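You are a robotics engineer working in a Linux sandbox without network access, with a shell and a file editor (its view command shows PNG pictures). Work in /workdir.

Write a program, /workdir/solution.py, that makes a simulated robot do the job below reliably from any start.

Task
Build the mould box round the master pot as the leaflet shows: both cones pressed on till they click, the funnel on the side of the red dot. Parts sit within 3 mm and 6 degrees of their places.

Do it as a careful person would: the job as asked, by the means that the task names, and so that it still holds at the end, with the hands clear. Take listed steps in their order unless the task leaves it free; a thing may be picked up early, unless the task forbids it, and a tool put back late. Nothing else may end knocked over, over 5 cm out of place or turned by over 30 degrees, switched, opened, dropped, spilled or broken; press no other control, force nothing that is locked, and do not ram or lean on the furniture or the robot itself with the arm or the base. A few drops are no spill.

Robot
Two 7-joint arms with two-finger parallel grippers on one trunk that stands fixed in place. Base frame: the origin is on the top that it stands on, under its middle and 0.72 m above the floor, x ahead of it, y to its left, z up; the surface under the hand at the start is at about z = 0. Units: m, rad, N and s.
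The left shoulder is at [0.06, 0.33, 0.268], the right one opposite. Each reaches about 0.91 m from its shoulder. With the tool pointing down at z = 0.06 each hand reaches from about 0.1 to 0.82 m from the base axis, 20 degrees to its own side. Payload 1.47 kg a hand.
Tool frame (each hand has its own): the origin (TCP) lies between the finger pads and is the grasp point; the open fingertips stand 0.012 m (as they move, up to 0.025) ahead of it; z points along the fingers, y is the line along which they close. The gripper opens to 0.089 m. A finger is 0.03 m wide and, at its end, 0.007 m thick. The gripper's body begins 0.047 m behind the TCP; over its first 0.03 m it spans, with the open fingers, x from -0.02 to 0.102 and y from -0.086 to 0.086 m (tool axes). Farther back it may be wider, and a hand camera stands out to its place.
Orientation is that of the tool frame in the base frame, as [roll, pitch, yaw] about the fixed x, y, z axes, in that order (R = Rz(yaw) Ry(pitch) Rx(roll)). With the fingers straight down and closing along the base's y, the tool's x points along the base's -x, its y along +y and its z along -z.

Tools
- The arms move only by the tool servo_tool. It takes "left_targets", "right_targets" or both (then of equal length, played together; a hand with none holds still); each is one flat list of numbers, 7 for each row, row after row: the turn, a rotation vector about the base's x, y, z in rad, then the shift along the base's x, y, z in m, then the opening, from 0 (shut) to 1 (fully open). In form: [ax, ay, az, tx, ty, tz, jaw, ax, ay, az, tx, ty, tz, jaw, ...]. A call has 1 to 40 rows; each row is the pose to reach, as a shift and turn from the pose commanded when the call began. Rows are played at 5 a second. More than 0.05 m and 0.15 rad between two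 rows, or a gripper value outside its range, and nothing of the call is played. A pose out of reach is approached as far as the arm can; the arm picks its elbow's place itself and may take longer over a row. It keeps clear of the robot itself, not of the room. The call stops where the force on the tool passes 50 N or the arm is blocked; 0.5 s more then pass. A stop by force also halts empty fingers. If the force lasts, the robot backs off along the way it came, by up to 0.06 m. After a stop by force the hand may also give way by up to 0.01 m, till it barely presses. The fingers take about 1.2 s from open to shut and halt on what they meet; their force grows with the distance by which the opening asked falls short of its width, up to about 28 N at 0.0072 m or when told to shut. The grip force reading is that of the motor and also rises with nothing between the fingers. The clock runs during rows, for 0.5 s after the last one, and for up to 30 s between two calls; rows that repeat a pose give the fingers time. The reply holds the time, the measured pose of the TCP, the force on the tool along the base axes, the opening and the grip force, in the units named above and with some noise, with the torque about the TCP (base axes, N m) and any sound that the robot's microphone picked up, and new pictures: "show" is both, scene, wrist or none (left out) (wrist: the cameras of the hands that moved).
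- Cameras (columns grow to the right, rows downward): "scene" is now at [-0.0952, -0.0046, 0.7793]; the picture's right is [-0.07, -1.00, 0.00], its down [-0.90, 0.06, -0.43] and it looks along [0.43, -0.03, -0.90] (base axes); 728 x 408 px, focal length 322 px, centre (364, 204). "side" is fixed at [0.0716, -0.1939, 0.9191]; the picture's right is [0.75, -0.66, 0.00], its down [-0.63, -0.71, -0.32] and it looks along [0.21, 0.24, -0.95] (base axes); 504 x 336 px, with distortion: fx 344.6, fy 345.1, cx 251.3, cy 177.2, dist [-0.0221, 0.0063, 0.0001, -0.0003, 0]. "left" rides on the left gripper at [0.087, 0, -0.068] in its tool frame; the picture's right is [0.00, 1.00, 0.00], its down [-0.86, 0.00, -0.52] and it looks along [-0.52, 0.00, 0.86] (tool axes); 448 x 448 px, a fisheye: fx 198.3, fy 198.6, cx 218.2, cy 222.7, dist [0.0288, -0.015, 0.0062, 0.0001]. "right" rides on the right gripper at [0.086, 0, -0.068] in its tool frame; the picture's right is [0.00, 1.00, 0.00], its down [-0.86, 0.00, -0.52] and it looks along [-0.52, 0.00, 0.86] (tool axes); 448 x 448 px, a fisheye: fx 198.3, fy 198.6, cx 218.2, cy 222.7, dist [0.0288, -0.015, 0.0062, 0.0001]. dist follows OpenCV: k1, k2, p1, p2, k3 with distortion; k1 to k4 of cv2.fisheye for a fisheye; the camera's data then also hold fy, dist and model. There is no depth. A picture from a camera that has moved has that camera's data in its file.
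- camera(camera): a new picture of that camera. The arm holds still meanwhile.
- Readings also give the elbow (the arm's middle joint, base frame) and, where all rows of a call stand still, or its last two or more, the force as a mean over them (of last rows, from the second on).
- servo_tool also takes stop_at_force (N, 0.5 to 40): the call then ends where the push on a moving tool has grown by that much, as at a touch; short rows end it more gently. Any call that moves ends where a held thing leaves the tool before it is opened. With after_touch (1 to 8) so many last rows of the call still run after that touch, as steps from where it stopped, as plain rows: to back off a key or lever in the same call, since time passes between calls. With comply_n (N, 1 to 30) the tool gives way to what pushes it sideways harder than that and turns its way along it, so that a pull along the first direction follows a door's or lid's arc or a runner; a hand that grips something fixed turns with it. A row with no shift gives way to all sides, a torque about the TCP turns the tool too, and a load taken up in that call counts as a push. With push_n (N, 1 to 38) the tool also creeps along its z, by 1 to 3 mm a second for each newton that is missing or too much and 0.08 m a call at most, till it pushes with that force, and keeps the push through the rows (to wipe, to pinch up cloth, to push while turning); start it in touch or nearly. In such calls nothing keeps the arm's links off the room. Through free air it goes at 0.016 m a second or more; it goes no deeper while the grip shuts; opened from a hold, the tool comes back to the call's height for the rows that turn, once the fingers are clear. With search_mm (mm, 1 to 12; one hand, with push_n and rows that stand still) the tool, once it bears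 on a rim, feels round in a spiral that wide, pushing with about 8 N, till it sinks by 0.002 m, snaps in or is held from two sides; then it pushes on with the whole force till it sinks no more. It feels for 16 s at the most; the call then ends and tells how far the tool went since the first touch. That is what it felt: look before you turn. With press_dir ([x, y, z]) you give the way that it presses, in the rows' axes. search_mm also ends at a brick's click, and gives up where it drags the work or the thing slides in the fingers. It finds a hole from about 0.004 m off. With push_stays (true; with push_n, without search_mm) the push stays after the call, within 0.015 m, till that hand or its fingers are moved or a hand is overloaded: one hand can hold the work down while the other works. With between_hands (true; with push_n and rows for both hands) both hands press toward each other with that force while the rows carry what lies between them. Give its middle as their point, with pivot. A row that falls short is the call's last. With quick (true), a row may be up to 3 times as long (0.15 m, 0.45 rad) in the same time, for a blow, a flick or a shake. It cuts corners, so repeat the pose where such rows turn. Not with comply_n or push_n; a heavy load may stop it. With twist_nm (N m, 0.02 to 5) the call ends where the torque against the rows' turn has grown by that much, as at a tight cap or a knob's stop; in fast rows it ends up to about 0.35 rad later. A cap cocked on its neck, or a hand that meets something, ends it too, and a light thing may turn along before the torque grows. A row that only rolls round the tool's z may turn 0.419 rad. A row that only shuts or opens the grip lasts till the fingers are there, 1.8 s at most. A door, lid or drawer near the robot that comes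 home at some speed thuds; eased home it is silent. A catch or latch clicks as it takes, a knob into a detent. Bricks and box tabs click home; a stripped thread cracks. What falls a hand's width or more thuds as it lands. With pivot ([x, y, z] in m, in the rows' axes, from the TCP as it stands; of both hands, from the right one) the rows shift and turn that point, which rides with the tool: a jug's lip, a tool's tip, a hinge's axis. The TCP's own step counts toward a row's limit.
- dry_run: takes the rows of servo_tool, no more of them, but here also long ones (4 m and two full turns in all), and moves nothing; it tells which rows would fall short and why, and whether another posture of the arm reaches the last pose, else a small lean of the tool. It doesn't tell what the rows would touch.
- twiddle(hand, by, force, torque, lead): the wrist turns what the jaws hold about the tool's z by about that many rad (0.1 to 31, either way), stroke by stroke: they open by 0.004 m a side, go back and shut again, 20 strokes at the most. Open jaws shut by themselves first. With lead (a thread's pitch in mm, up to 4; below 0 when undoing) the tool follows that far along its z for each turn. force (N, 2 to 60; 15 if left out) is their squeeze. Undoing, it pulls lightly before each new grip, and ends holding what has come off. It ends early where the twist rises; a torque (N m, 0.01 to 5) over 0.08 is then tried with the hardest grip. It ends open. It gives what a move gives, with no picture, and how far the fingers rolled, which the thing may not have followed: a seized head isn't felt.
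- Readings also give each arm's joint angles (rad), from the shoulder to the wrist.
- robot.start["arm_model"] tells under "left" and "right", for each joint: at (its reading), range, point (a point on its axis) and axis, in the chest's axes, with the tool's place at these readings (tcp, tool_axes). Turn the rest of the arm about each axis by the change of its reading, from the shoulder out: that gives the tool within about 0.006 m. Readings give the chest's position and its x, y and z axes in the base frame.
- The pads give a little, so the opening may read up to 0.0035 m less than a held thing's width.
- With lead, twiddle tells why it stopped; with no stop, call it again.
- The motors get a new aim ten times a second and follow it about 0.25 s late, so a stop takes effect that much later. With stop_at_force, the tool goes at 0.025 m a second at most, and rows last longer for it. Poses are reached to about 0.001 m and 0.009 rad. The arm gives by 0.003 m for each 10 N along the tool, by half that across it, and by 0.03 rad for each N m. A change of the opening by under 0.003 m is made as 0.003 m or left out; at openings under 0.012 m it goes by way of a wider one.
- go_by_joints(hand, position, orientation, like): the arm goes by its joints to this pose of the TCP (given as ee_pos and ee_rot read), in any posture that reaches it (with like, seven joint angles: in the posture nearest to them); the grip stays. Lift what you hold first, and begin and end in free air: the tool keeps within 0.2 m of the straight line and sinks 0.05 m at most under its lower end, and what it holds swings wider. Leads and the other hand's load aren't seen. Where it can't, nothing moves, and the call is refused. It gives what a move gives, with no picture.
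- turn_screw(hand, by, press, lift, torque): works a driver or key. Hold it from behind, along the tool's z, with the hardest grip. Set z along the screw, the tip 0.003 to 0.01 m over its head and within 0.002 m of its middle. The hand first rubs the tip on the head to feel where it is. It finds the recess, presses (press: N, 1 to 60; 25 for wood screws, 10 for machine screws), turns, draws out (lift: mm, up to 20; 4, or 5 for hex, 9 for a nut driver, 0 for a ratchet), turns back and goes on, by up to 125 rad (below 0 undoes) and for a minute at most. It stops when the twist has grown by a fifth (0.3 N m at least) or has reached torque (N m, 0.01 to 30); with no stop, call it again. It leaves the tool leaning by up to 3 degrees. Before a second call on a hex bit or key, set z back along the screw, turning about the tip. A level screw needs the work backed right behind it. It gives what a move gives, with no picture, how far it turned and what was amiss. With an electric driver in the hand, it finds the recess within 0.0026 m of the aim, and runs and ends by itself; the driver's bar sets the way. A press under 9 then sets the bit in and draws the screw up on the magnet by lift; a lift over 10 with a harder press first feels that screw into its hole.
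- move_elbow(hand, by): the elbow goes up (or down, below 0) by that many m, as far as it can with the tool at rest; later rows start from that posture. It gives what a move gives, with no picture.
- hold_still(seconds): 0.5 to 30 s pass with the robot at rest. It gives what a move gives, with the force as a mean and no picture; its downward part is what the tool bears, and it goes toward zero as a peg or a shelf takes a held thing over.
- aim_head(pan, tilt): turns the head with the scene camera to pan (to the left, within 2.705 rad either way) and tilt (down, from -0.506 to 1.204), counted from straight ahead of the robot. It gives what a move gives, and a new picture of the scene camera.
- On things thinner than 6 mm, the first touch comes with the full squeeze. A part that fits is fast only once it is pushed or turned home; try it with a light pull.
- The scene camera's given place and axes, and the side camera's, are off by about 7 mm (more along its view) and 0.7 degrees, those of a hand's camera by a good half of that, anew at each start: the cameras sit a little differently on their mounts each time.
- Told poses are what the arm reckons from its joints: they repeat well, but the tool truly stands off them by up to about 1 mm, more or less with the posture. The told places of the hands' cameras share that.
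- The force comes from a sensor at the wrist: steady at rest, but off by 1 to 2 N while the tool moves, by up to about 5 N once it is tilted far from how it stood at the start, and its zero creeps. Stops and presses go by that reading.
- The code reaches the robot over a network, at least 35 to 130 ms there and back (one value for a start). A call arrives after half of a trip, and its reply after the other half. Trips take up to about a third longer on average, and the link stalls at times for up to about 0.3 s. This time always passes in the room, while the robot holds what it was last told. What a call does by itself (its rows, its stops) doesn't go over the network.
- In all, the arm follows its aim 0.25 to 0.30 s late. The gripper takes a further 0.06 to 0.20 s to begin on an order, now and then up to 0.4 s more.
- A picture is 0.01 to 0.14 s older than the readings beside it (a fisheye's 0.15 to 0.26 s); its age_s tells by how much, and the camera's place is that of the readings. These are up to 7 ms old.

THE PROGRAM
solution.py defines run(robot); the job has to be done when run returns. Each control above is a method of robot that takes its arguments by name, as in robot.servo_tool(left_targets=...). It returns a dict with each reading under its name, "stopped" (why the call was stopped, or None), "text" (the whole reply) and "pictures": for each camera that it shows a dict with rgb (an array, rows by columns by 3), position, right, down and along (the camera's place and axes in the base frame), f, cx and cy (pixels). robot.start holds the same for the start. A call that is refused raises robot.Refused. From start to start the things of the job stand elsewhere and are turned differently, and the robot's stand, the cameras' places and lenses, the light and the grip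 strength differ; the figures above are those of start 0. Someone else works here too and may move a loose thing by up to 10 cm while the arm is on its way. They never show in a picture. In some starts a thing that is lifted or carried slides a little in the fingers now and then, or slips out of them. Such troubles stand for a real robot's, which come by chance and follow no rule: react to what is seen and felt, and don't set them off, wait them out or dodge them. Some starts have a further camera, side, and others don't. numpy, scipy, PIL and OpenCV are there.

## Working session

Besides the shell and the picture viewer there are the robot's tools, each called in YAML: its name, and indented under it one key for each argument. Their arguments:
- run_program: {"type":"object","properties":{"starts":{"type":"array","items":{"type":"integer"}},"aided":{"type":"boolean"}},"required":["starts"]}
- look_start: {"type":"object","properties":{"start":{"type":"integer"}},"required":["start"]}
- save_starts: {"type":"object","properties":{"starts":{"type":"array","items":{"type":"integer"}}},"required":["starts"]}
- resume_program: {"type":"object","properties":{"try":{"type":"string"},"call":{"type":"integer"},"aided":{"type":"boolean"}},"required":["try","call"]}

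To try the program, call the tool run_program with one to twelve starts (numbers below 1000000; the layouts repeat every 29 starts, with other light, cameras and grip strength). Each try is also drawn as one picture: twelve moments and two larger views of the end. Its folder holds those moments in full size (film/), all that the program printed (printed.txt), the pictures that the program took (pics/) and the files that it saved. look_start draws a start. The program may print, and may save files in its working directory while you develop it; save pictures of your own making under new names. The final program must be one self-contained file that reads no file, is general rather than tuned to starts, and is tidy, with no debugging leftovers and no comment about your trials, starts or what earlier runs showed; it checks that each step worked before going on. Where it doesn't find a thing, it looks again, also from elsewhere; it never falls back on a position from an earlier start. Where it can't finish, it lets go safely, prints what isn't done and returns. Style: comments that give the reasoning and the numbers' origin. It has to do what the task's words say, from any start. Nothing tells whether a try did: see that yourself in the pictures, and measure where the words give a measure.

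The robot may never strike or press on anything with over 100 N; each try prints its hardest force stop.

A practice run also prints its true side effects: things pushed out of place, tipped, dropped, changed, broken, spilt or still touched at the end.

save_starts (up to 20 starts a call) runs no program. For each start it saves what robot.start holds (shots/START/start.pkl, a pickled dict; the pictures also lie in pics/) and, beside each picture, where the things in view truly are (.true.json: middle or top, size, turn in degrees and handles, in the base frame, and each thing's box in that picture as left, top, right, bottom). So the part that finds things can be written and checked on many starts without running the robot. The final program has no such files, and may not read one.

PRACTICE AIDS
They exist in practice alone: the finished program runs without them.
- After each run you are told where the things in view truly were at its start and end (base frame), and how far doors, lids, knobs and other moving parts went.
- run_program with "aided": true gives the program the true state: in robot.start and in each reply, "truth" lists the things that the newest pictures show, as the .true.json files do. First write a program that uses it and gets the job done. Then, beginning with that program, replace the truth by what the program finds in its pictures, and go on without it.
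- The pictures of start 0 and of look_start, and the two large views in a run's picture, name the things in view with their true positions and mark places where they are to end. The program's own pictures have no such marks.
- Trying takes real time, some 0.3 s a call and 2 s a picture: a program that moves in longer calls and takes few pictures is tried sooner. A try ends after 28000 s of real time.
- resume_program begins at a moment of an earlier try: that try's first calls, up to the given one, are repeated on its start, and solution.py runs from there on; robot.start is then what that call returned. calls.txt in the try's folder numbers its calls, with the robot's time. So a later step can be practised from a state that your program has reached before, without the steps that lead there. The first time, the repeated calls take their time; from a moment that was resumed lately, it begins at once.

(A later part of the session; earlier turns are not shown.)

```bash
cd /workdir && cat src/e_job.py
```

```text
# --------------------------------------------------------------------------- the job

GROOVE_FLOOR = 4 * MM
BRIDGE_SEAT = 72 * MM       # groove floor + the short walls' notches (76) - the bridge's feet (8)

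# A step of the leaflet: the part, its poses in the plate's frame (any one will do), and the
# height above them at which it would first touch if it missed its seat.
Step = namedtuple("Step", "name shape seats entry")


def either_way(pose):
    return [pose, pose @ spot(yaw=np.pi)]


STEPS = [Step("the first cone", CONE, all_round(PEGS[0]), 8 * MM),
         Step("the second cone", CONE, all_round(PEGS[1]), 8 * MM),
         Step("the pot", POT, all_round(spot(z=PLATE_TOP)), 11 * MM),
         Step("the first long wall", LONG_WALL, either_way(spot(0, 44 * MM, GROOVE_FLOOR)), 12 * MM),
         Step("the second long wall", LONG_WALL, either_way(spot(0, -44 * MM, GROOVE_FLOOR)), 12 * MM),
         Step("the first short wall", SHORT_WALL, either_way(spot(53 * MM, 0, GROOVE_FLOOR, np.pi / 2)), 84 * MM),
         Step("the second short wall", SHORT_WALL, either_way(spot(-53 * MM, 0, GROOVE_FLOOR, np.pi / 2)), 84 * MM),
         Step("the bridge", BRIDGE, [spot(z=BRIDGE_SEAT)], 16 * MM),
         Step("the weight pin", PIN, all_round(spot(z=PLATE_TOP + POT.high[2])), 32 * MM),
         Step("the funnel", FUNNEL, all_round(spot(36 * MM, 0, BRIDGE_SEAT + 12 * MM)), 12 * MM)]
PLATE_DOUBT = [0.001] * 3 + [0.003, 0.003, 0.006]       # how far off the arm may place it
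MOVES_A_STEP = 12       # looking again, moving aside and trying anew all count

# Where a part that has caught on an edge is tried next, in mm along and across the pads.  Along
# them a part can slide or turn, and the camera sees that least well.
PECKS = np.array([(0, 0), (1.5, 0), (-1.5, 0), (0, 1.2), (0, -1.2), (3, 0), (-3, 0), (0, 2.4), (0, -2.4)]) * MM
SEATED = 4 * MM         # a part that has come this near to its depth is in; a cone clicks from here


class Misfit(Trouble):
    """The load is not held as it should be, or does not enter its seat."""


def is_at(shape, pose, seat):
    """Within the task's 3 mm and 5 of its 6 degrees; a part that has missed its seat is much farther off.

    Alone in its groove a wall can lean by 3 degrees, till the walls across it hold it upright.
    So for a wall it is enough that both ends of its foot are in place.
    """
    marks = [shape.middle, *([shape.box[0] * (1, 0, 0)] if shape in WALLS else [])]
    offset = min(norm(carry(pose, points) - carry(seat, points)).max() for points in marks)
    turn = norm(pose[:3, 2] - seat[:3, 2]) if shape.spun else apart(pose, seat)[1]
    return offset < 3 * MM and turn < 5 * DEG


def fit_seated(views, shape, seat, others, may_lean):
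    """The fit of a part that should be in its seat; a wall that may lean does so about its foot."""
    def leaning(lean):
        return Fit(views, lambda x: [(shape, seat @ frame(x[:3], x[3:] + (lean, 0, 0)))],
                   [0.001, 0.001, 0.001, 0.04, 0.01, 0.01], [4, 3, 2], others)

    if may_lean and shape in WALLS:
        return max(map(leaning, np.array([0, 2.5, -2.5]) * DEG), key=lambda found: found.merit)
    return fit_free(views, shape, seat, 0.0005, 0.005, [4, 3, 2], others)


class Builder(Hands):
    """The steps of the leaflet."""

    def overviews(self):
        """Pictures of the whole table: from the head as it is, from the head aimed anew, from the hands."""
        yield View(self.link.picture("scene"))
        for pan in (0.0, 0.4):
            yield View(self.link.call("aim_head", pan=pan, tilt=1.1)["pictures"]["scene"])
        for arm in self.arms:
            self.go_to_best([arm], [tool_pose((0.26, 0.1 * arm.side, 0.34), 0)], 0, FULL_OPENING)
            yield arm.look()

    def prepare(self):
        """Map the table and calibrate the hands' cameras."""
        bench = self.bench
        for arm in self.arms:
            # Nothing is known yet, so the hand first comes up and in toward its shoulder.
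            drawn_in = arm.shoulder + 0.35 * level(arm.polar(arm.pose)[1]) + UP * 0.09
            risen = raised(arm.pose, drawn_in[2] - arm.pose[2, 3])
            arm.follow(line(arm.pose, risen) + line(risen, shifted(risen, drawn_in - risen[:3, 3])))
            arm.go_plainly(arm.park)
        for overview in self.overviews():
            plate = find_plate(overview)
            rack = None if plate is None else find_rack(overview, plate)
            if rack is not None:
                bench.plate, bench.rack, bench.leaflet = plate, rack, find_leaflet(overview, plate)
                if bench.leaflet is not None:
                    break
        if bench.rack is None:
            raise Trouble("the plate and the rack of walls were not found")
        trace("scene", show(bench.plate), show(bench.rack), show(bench.leaflet))  #DBG
        bench.loose = [Loose(shape, bench.rack @ slot, SURE) for shape, slot in RACK_SLOTS]
        views, plates = zip(*(self.calibrate(arm) for arm in self.arms))
        views, plate = sum(views, []), between(*plates, 0.5)
        # The overview is off by up to 2 cm; the plate, now measured, tells by how much.
        shift = frame(plate[:3, 3] - bench.plate[:3, 3])
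        overview.pose, bench.plate, bench.rack = shift @ overview.pose, plate, shift @ bench.rack
        if bench.leaflet is not None:
            bench.leaflet = shift @ bench.leaflet
        self.measure_rack(views)
        for view in (overview, *views):
            bench.survey(view)
        trace_view(self, view)  #DBG

    def calibrate(self, arm):
        """Find the camera's true mount from three sides of the plate; returns the views and the plate.

        The mount is told to about 5 mm and half a degree, the plate is known to 2 cm so far.
        """
        for height in (0.19, 0.22):
            views = self.look_round([arm], self.bench.plate[:3, 3], height)
            guess = next((plate for plate in map(find_plate, views) if plate is not None), self.bench.plate)
            fit = Fit(views, lambda x: [(PLATE, guess @ spot(x[0], x[1], 0, x[2]))],
                      [0.02, 0.02, 0.1, 0.005, 0.005, 0.008, 0.008, 0.008, 0.008], [14, 10, 6, 4, 3, 2, 2],
                      [(BOSS, guess)], lambda x: HAND_CAMERA @ frame(x[3:6], x[6:]))
            trace(f"calibrated {arm.name} {len(views)}", show(fit.pose), np.round(fit.x * 1000, 1), f"{fit.merit:.2f}")  #DBG
            if len(views) > 1 and fit.merit > GOOD_FIT:
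                arm.mount = fit.lens(fit.x)
                return views, fit.pose
        raise Trouble(f"the {arm.name} hand's camera does not make out the plate")

    def measure_rack(self, views):
        """Place the rack by its four walls, in the pictures that were taken of the plate."""
        bench = self.bench

        def rack(x):
            return bench.rack @ spot(x[0], x[1], 0, x[2])

        fit = Fit(views, lambda x: [(shape, rack(x) @ slot) for shape, slot in RACK_SLOTS],
                  [0.01, 0.01, 0.05], [10, 7, 4, 3, 2], [(RACK, bench.rack)])
        bench.rack = rack(fit.x)
        bench.loose = [Loose(shape, bench.rack @ slot, SURE) for shape, slot in RACK_SLOTS]
        trace("rack", show(bench.rack), f"{fit.merit:.2f}")  #DBG

    def measure_load(self, arm, view):
        """The fit of the held part.

        One picture hardly tells a slide up or down from a shift sideways, so a slide is only
        believed where it is too large for an error of the grasp, yet within the pads' length.
        """
        shape, tool = arm.load.shape, arm.pose
        guess, axes = tool @ arm.load.held, tool[:3, :3]
        middle = carry(guess, shape.middle)

        def layout(x):
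            return [(shape, shifted(turned(guess, axes @ x[3:6], middle), axes @ x[:3] - UP * x[6]))]

        # A wall is seen edge on, which hardly shows a turn between the pads: none is assumed.
        depth, pitch = (0.0002, 0.01) if shape.spun else (0.0015, 0.002 if shape in WALLS else 0.03)
        fit = Fit([view], layout, [0.0005, 0.001, depth / 4, 0.004, pitch, 0.01, 0.008], [14, 9, 6, 4, 3])
        if 3 * MM < abs(fit.x[6]) < 25 * MM and fit.merit > POOR_FIT:
            trace_fit("SLID", fit)  #DBG
            arm.load = arm.load._replace(held=inverse(tool) @ fit.pose)
            return fit
        return Fit([view], layout, [0.003, 0.001, depth, 0.004, pitch, 0.01, 1e-6], [8, 6, 4, 3])

    def sight(self, arm, goal):
        """One picture of the load and the box: the tool pose that puts the load at a goal."""
        bench, view = self.bench, arm.look()
        load = self.measure_load(arm, view)
        trace_fit("held", load)  #DBG
        if load.merit < (POOR_FIT if arm.load.shape.spun else FAIR_FIT):
            raise Misfit("it has shifted in the fingers")
        # Walls that may still lean are no use for finding the box; they only count as cover.
        parts, braced = bench.on_plate(), bench.braced
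        box = [(PLATE, np.eye(4)), *(part for part in parts if braced and not part[0].spun)]
        others = [(shape, bench.plate @ seat) for shape, seat in parts if shape.spun or not braced]
        plate = Fit([view], lambda x: [(part, bench.plate @ frame(x[:3], x[3:]) @ seat) for part, seat in box],
                    PLATE_DOUBT, [4, 3, 2], [*others, (arm.load.shape, load.pose)])
        trace_fit("plate", plate)  #DBG
        return plate.pose @ inverse(bench.plate) @ goal @ inverse(load.pose) @ arm.pose

    def lower(self, arm, aim, entry):
        """Feel the way down to a tool pose, from just above the first touch."""
        # The arm stops 0.3 s late, which at the usual pace is 4.5 mm, or 15 N more.  That would turn
        # a slender part between the pads, so those creep past the rim of their hole.
        if arm.load.shape in (PIN, FUNNEL) and arm.feel(raised(aim, entry - 4 * MM), 5, 0.5 * MM):
            return
        for force in (3, 10):       # a wall's groove is tight and may need the firmer push
            if arm.pose[2, 3] > aim[2, 3] + SEATED:
                arm.feel(raised(aim, -6 * MM), force)
                trace(f"DEPTH {NAMES[arm.load.shape]} {force} N {np.round((arm.pose - aim)[:3, 3] * 1000, 1)}")  #DBG

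    def insert(self, arm, goals, entry, pecks=PECKS):
        """Let the load down into a seat, trying round about where it catches; returns the seat."""
        goal = self.bring(arm, goals, entry + 16 * MM)
        arm.feel(raised(self.sight(arm, goal), entry + 4 * MM), 3, 5 * MM)
        for along, across in pecks:
            tool = self.sight(arm, goal)
            aim = shifted(tool, along * np.cross(tool[:3, 1], UP) + across * tool[:3, 1])
            arm.settle(raised(aim, entry + 3 * MM))
            self.lower(arm, aim, entry)
            height = arm.pose[2, 3] - aim[2, 3]
            if height <= SEATED:
                return goal
            trace(f"CAUGHT {NAMES[arm.load.shape]} {np.round((arm.pose - tool)[:3, 3] * 1000, 1)}")  #DBG
            arm.move(raised(arm.pose, max(entry - height, 0) + 4 * MM), 0.01)
            if height > entry + 5 * MM:
                raise Misfit("it hangs lower than it seems to")
        raise Misfit("it would not go in")

    def regrip(self, arm, planned):
        """Stand a wall on the table and loosen the fingers: it settles level, at a known height."""
        arm.feel(backed(arm.pose, 0.03), 15, 5 * MM)
        shape, _, width = arm.load
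        goal = self.bring(arm, self.free_spot(shape, np.eye(4)), 0.03)
        arm.feel(raised(goal @ inverse(planned), -2 * MM), 8)
        trace("regrip", np.round((arm.pose - goal @ inverse(planned))[:3, 3] * 1000, 1))  #DBG
        thing, arm.load = Loose(shape, arm.pose @ planned), None
        self.bench.loose.append(thing)
        arm.grip(width + 4 * MM)
        thing.pose[2, 3] = 0
        tool = thing.pose @ inverse(planned)
        self.close_on(arm, thing, Grasp(0, tool, width, width + SPARE), raised(tool, MM))
        arm.move(backed(arm.pose, 0.03), 0.015)

    def build_in(self, arm, goals, entry):
        """Insert the load.  A wall that won't go in soon has most likely turned in the fingers."""
        planned = arm.load.held
        for _ in range(2 * (arm.load.shape in WALLS)):
            try:
                return self.insert(arm, goals, entry, PECKS[:5])
            except Misfit:
                trace("TROUBLE misfit", __import__("sys").exc_info()[1])  #DBG
                self.regrip(arm, planned)
        return self.insert(arm, goals, entry)

    def press_home(self, arm):
        """Push harder till the click.  A push fit takes 30 N at most; the arm gives 0.3 mm a newton."""
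        for force in (15, 20, 28):
            if not self.link.clicked:
                arm.play(line(arm.pose, raised(arm.pose, -force * 0.5 * MM), 2 * MM), stop_at_force=force)
                trace("press", force, self.link.clicked, arm.reading("force"))  #DBG
        if not self.link.clicked:
            raise Trouble("it did not click")

    def leave_in(self, arm, seat):
        """Let go of the load in its seat, and see that it has stayed there; returns it."""
        thing = self.let_go(arm, seat)
        views = [arm.look()]
        if thing.shape in WALLS:        # seen edge on, a wall with one end up on the rim looks seated
            with contextlib.suppress(Trouble):
                aside = [shifted(arm.pose, side * 0.06 * seat[:3, 1] + UP * more)
                         for more in (0, 0.03) for side in (1, -1)]
                views.append(self.go_to_best([arm], aside, 0, arm.opening)[0].look())
        fit = fit_seated(views, thing.shape, seat, self.bench.things(without=thing), may_lean=True)
        trace_fit("seated", fit)  #DBG
        trace("   foot", np.round((carry(inverse(seat) @ fit.pose, thing.shape.box[0] * (1, 0, 0)) - thing.shape.box[0] * (1, 0, 0)).ravel() * 1000, 1), len(views))  #DBG
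        if fit.merit < FAIR_FIT or not is_at(thing.shape, fit.pose, seat):
            raise Trouble("it is not seen in its place")
        thing.grade = SURE
        return thing

    def fetch(self, thing, goals):
        """The arm that holds a thing ready for a goal, or None if it had to be put elsewhere first."""
        shape = thing.shape
        if shape is CONE and lies(thing.pose):
            # The gripper can't get level so near the plate.  Set down on the boss and leaning
            # by about 20 degrees, the cone rights itself.
            top = self.bench.plate @ spot(z=BOSS_TOP)
            goals = [top @ resting(CONE, lean, heading) for heading in HEADINGS for lean in (16, 20, 24)]
            arm = self.take(thing, goals)
            if arm:
                return self.put_down(arm, goals)
        else:
            arm = self.take(thing, goals)
            if arm:
                return arm
        usual = shape is CONE or shape not in WALLS and off_rest(shape, thing.pose) < 25
        giver = None if usual else self.take(thing, [], anyhow=True)
        if giver:
            taker = self.hand_over(giver, goals)
            # Which end of the bridge has the funnel's hole only shows well from above.
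            return self.put_down(taker, self.free_spot(shape, np.eye(4))) if shape is BRIDGE else taker
        if not self.move_aside(thing):
            thing.grade = GLIMPSED
            self.clear_round(thing)
        return None

    def clear_round(self, thing):
        """Move away the nearest of the kit's parts that may keep the fingers from a thing."""
        def gap(other):
            return norm(other.centre - thing.centre) - other.shape.radius - thing.shape.radius

        others = [other for other in self.bench.loose
                  if other is not thing and other.shape not in (HOLDER, *WALLS) and gap(other) < 0.06]
        if not others or not self.move_aside(self.examine(min(others, key=gap), [])):
            raise Trouble("no way to take it was found")

    def advance(self, number):
        """Do the next thing that a step needs, as things are now."""
        bench, step = self.bench, STEPS[number]
        goals = [bench.plate @ seat for seat in step.seats]

        def is_home():
            return (any(is_at(step.shape, thing.pose, goal) for goal in goals)
                    and (step.shape is not CONE or self.link.clicked))

        self.handled = None
        thing = self.examine(self.locate(step.shape), goals[:2])
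        buried = any(later > number and shape is not step.shape for later, (shape, _) in bench.built.items())
        if buried and not is_home():
            raise Trouble("it is out of place under later parts")
        arm = None if is_home() else self.fetch(thing, goals)
        if arm:
            seat = self.build_in(arm, goals, step.entry)
            if step.shape is CONE:
                self.press_home(arm)
            thing = self.leave_in(arm, seat)
        if thing in bench.loose and thing.grade == SURE and is_home():
            bench.loose.remove(thing)
            bench.built[number] = step.shape, step.seats[0]
            bench.tumbled.discard(step.shape)
            self.link.clicked = False

    def recover(self):
        """Empty the hands, lift them clear, and look at what has happened.

        A part that has slipped is first looked for right below the hand.
        """
        bench = self.bench
        if self.handled:
            bench.tumbled.add(self.handled)
        for arm in sorted(self.arms, key=lambda arm: bool(arm.load)):
            load, arm.load = arm.load, None
            if load and arm.opening > 3 * MM:
                arm.load = load._replace(width=arm.opening)
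                self.set_aside(arm)
            elif load:
                below = arm.pose[:3, 3] * (1, 1, 0)
                bench.loose.append(Loose(load.shape, shifted(resting(load.shape, RESTS[load.shape][0], 0), below)))
                arm.feel(backed(arm.pose, max(0.02, 0.16 - arm.pose[2, 3])), 8, 5 * MM)
                self.look(arm)
            elif not arm.is_near(arm.park):
                arm.feel(backed(arm.pose, np.clip(0.14 - arm.pose[2, 3], 0, HOVER)), 8, 5 * MM)
                self.look(arm)

    def set_aside(self, arm):
        """Put the load away: a wall into the rack, anything else on the table."""
        shape, held, _ = arm.load
        arm.feel(backed(arm.pose, 0.04), 15, 5 * MM)
        slots = [pose for slot in self.bench.free_slots(shape) for pose in either_way(slot)]
        if slots:
            with contextlib.suppress(Trouble):
                self.leave_in(arm, self.insert(arm, slots, 12 * MM))
        if arm.load:        # with the tilt of the tool that comes nearest to a way in which it rests
            poses = [tool_pose((0, 0, 0), 0, tilt * DEG) @ held for tilt in sorted(range(-30, 61, 5), key=abs)]
            self.put_down(arm, self.free_spot(shape, min(poses, key=lambda pose: round(off_rest(shape, pose)))))

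    @property
    def missing(self):
        return [number for number in range(len(STEPS)) if number not in self.bench.built]

    def complete(self, number):
        """Work at a step till its part is seen in its seat, or an earlier one is found out of its own."""
        step, problem = STEPS[number], "its part did not stay in its seat"
        trace("=====", step.name)  #DBG
        self.failed, self.mirages = [], []
        for _ in range(MOVES_A_STEP):
            try:
                if any(arm.load for arm in self.arms):
                    self.recover()
                self.advance(number)
            except MISHAPS as trouble:
                problem = trouble
                trace("TROUBLE", trouble if isinstance(trouble, Trouble) else __import__("traceback").format_exc())  #DBG
                with contextlib.suppress(*MISHAPS):
                    self.recover()
                    if isinstance(trouble, Misfit):     # the fault may lie with what it should go into
                        self.review()
            if self.missing[:1] != [number]:
                checkpoint(self, f"built{number + 1}")  #DBG
                return
        raise Trouble(f"{step.name}: {problem}")

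    def review(self):
        """See the box from three sides; any part that has left its seat counts as loose again."""
        bench = self.bench
        views = self.look_round(self.arms, bench.plate[:3, 3], 0.23)
        things = [(PLATE, np.eye(4)), *bench.built.values()]
        plate = Fit(views, lambda x: [(part, bench.plate @ frame(x[:3], x[3:]) @ seat) for part, seat in things],
                    PLATE_DOUBT, [4, 3, 2]).pose
        for number, (shape, seat) in list(bench.built.items()):
            if views and shape not in (CONE, POT):      # these get boxed in, and are hardly seen
                others = [(other, plate @ place) for other, place in things if place is not seat]
                fit = fit_seated(views, shape, plate @ seat, others, may_lean=not bench.braced)
                trace_fit("final", fit)  #DBG
                if fit.merit < POOR_FIT or not is_at(shape, fit.pose, plate @ seat):
                    trace("TROUBLE review:", STEPS[number].name)  #DBG
                    del bench.built[number]
                    bench.loose.append(Loose(shape, fit.pose))
                    bench.tumbled.add(shape)

    def catch_up(self):
        """Do the first step that is missing, till none is; it may take going back a few times."""
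        for _ in range(len(STEPS) + 6):
            if self.missing:
                self.complete(self.missing[0])

    def withdraw(self):
        """Leave the hands empty and out of the way, whatever has happened."""
        for arm in sorted(self.arms, key=lambda arm: bool(arm.load)):
            with contextlib.suppress(*MISHAPS):
                if arm.load:
                    self.recover()
            with contextlib.suppress(*MISHAPS):
                if arm.load:        # at worst it is set down on whatever lies below
                    arm.feel(raised(arm.pose, -arm.pose[2, 3]), 2, 5 * MM)
                    self.let_go(arm, arm.pose @ arm.load.held)
            with contextlib.suppress(*MISHAPS):
                self.park(arm)


def run(robot):
    """Build the box, look it over, mend what is amiss, and leave the hands clear."""
    builder = Builder(robot)
    try:
        builder.prepare()
        checkpoint(builder, "prepared")  #DBG
        builder.catch_up()
        builder.review()
        builder.catch_up()
    except MISHAPS as trouble:
        print(f"Stopped at {trouble}.")
    finally:
        builder.withdraw()
    missing = [STEPS[number].name for number in builder.missing]
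    print(f"Not in place: {', '.join(missing)}." if missing else "The mould box is built.")
```

```bash
cd /workdir && cat /tmp/c.py; python3 /tmp/c.py 2>&1 | tail -40
```

```text
import glob,re,collections
H=collections.defaultdict(list)
for d in sorted(glob.glob('runs/03[3-6]_start*')+glob.glob('runs/043_start*')):
    n=0;hd=None
    for l in open(d+'/log.txt'):
        m=re.search(r'plan \w+ .*place .*h(\S+) t(\S+)',l)
        if m: n=0;hd=m[2]
        m=re.search(r'CAUGHT (\w+)',l)
        if m: n+=1;part=m[1]
        if 'fit seated' in l:
            if n: H[part].append((d[5:].replace('_start','/'),n,hd))
            n=0
print(len(glob.glob('runs/03[3-6]_start*')+glob.glob('runs/043_start*')))
for k,v in H.items(): print(k,v)
47
LONG_WALL [('035/60', 3, '-0'), ('035/72', 1, '-0'), ('036/88', 1, '-15'), ('036/92', 1, '0'), ('036/94', 1, '20'), ('043/105', 1, '-30')]
PIN [('035/60', 2, '77'), ('035/62', 2, '77'), ('035/76', 3, '90'), ('035/79', 2, '77'), ('035/80', 2, '77'), ('035/81', 2, '77'), ('036/98', 2, '77'), ('043/101', 2, '77'), ('043/107', 2, '77')]
SHORT_WALL [('035/69', 1, '-0'), ('036/91', 1, '-0'), ('036/92', 1, '0')]
FUNNEL [('035/76', 1, '-15'), ('036/87', 1, '-15'), ('043/101', 2, '0')]
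```

```bash
cd /workdir && grep -n -A28 "===== the weight pin" runs/043_start101/log.txt | cut -c1-260; echo; grep -n -A22 "===== the weight pin" runs/043_start107/log.txt | cut -c1-260
```

```text
167:[378 493s] ===== the weight pin
168-[378 493s]    28 picks
169-[380 499s] park left [-0.061 -0.613  0.045  2.295  0.023  1.459 -0.03 ]
170-[384 505s] plan right pick [ 280 -306   29] h-109 t-13 open 36 place [328 -83 125] h-60 t77 refused 0
171-[387 512s]    fit found: x [ 0.3  0.3 -0.   0.  -0.   5.1] swell -0.7 merit 0.89 n 44
172-[394 523s] gripped 19.6 of 20; off [ 0.2 -0.3  0.2] F [ 0.5  0.7 -0.8]
173-[395 524s]    route vias 1 rows 27 top 0.198
174-[399 532s]    fit held: x [-0.5 -0.6  0.1 -0.2 -3.7 -4.9  0. ] swell -0.8 merit 0.57 n 30
175-[399 532s]    fit plate: x [-0.  -0.6 -1.5 -1.1  1.9  0.3] swell -0.1 merit 0.62 n 94
176-[402 534s]    fit held: x [-0.6 -0.7  0.1 -0.  -3.5 -0.   0. ] swell -0.8 merit 0.49 n 29
177-[402 534s]    fit plate: x [-0.8 -0.5  0.  -0.3  1.3 -2.6] swell -0.1 merit 0.64 n 133
178-[406 540s] CAUGHT PIN [ 0.   0.2 31.3]
179-[409 542s]    fit held: x [-0.5 -0.5  0.1 -0.1 -3.4 -3.3  0. ] swell -0.9 merit 0.55 n 30
180-[409 542s]    fit plate: x [-0.9 -0.5 -0.2 -0.   0.3 -0.8] swell -0.2 merit 0.66 n 131
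181-[413 548s] CAUGHT PIN [ 0.1  1.4 31.6]
182-[416 550s]    fit held: x [-0.5 -0.8  0.1  0.1 -2.8  1.8  0. ] swell -0.8 merit 0.52 n 29
183-[416 550s]    fit plate: x [-0.4 -0.8  0.4  1.6 -0.4  0.8] swell -0.3 merit 0.62 n 133
184-[421 559s] DEPTH PIN 3 N [ 0.1 -0.1 -1.3]
185-[426 564s]    fit seated: x [-1.1 -0.1 -0.2 -1.1 -2.4 -0. ] swell -0.7 merit 0.67 n 42
186-[426 564s]    foot [-0.1 -1.  -0.3 -0.1 -1.  -0.2] 1
187-[426 564s] CHECKPOINT built9 real 630s
188-[426 564s] ===== the funnel
189-[426 564s]    62 picks
190-[428 564s] plan right pick [ 442 -119   51] h-8 t0 open 56 place [ 337 -136  135] h-60 t0 refused 0
191-[431 573s]    fit found: x [-2.1  0.9  0.  -0.  -0.   0. ] swell 0.1 merit 0.78 n 63
192-[438 583s] gripped 38.9 of 40; off [ 0.  -0.2 -0.2] F [ 1.2  0.3 -0.2]
193-[439 584s]    route vias 0 rows 14 top 0.187
194-[443 589s]    fit held: x [ 0.3 -0.2  0.   0.9 10.8 -0.1  0. ] swell 0.2 merit 0.62 n 75
195-[443 589s]    fit plate: x [-0.3 -0.5  0.1 -0.9  3.8  4.3] swell -0.1 merit 0.62 n 369

199:[462 667s] ===== the weight pin
200-[462 667s]    20 picks
201-[464 667s] plan left pick [ 292 -120   29] h-46 t-13 open 36 place [250  64 125] h-135 t77 refused 0
202-[467 673s]    fit found: x [-0.6  0.3 -0.   0.   0.   3. ] swell -0.7 merit 0.87 n 44
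203-[474 682s] gripped 19.6 of 20; off [ 0.3  0.7 -0.2] F [0.5 0.2 0.3]
204-[475 684s]    route vias 1 rows 34 top 0.197
205-[479 692s]    fit held: x [-0.6  0.7  0.1  0.2 -3.7  6.1  0. ] swell -0.7 merit 0.45 n 30
206-[479 692s]    fit plate: x [ 0.7 -0.7 -0.2 -0.9  1.9 -1.9] swell -0.3 merit 0.64 n 117
207-[482 695s]    fit held: x [-0.2  1.2  0.1  0.  -3.2  1.   0. ] swell -0.5 merit 0.42 n 29
208-[482 695s]    fit plate: x [-0.  -0.4 -0.  -3.   3.1 -2.5] swell -0.2 merit 0.67 n 140
209-[486 701s] CAUGHT PIN [ 0.2  0.3 31.7]
210-[489 702s]    fit held: x [ 0.3  1.6  0.  -0.  -1.3 -0.6  0. ] swell -0.3 merit 0.42 n 29
211-[489 702s]    fit plate: x [-0.1 -0.6 -0.1 -2.5  1.7 -4.1] swell -0.2 merit 0.67 n 141
212-[493 708s] CAUGHT PIN [ 1.   0.7 31.9]
213-[496 710s]    fit held: x [ 0.4  1.8 -0.  -0.1 -0.7 -2.2 -0. ] swell -0.0 merit 0.36 n 27
214-[496 710s]    fit plate: x [-0.2 -0.7 -0.1 -3.1  2.  -4.5] swell -0.2 merit 0.66 n 141
215-[501 720s] DEPTH PIN 3 N [0.3 0.3 0.1]
216-[506 724s]    fit seated: x [ 0.5 -1.  -0.   1.7  1.6  0. ] swell -0.7 merit 0.81 n 42
217-[506 724s]    foot [ 0.4  1.  -0.   0.4  1.  -0. ] 1
218-[506 724s] CHECKPOINT built9 real 744s
219-[506 724s] ===== the funnel
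220-[510 731s]    fit sure: x [ 0. -0. -0.  0. -0. 25.] swell -0.1 merit 0.98 n 60
221-[510 731s] map FUNNEL[ 117 -115] l0 y0 g2 e[0 0 0] | HOLDER[ 211 -219] l0 y-180 g1 ; all: FH
```

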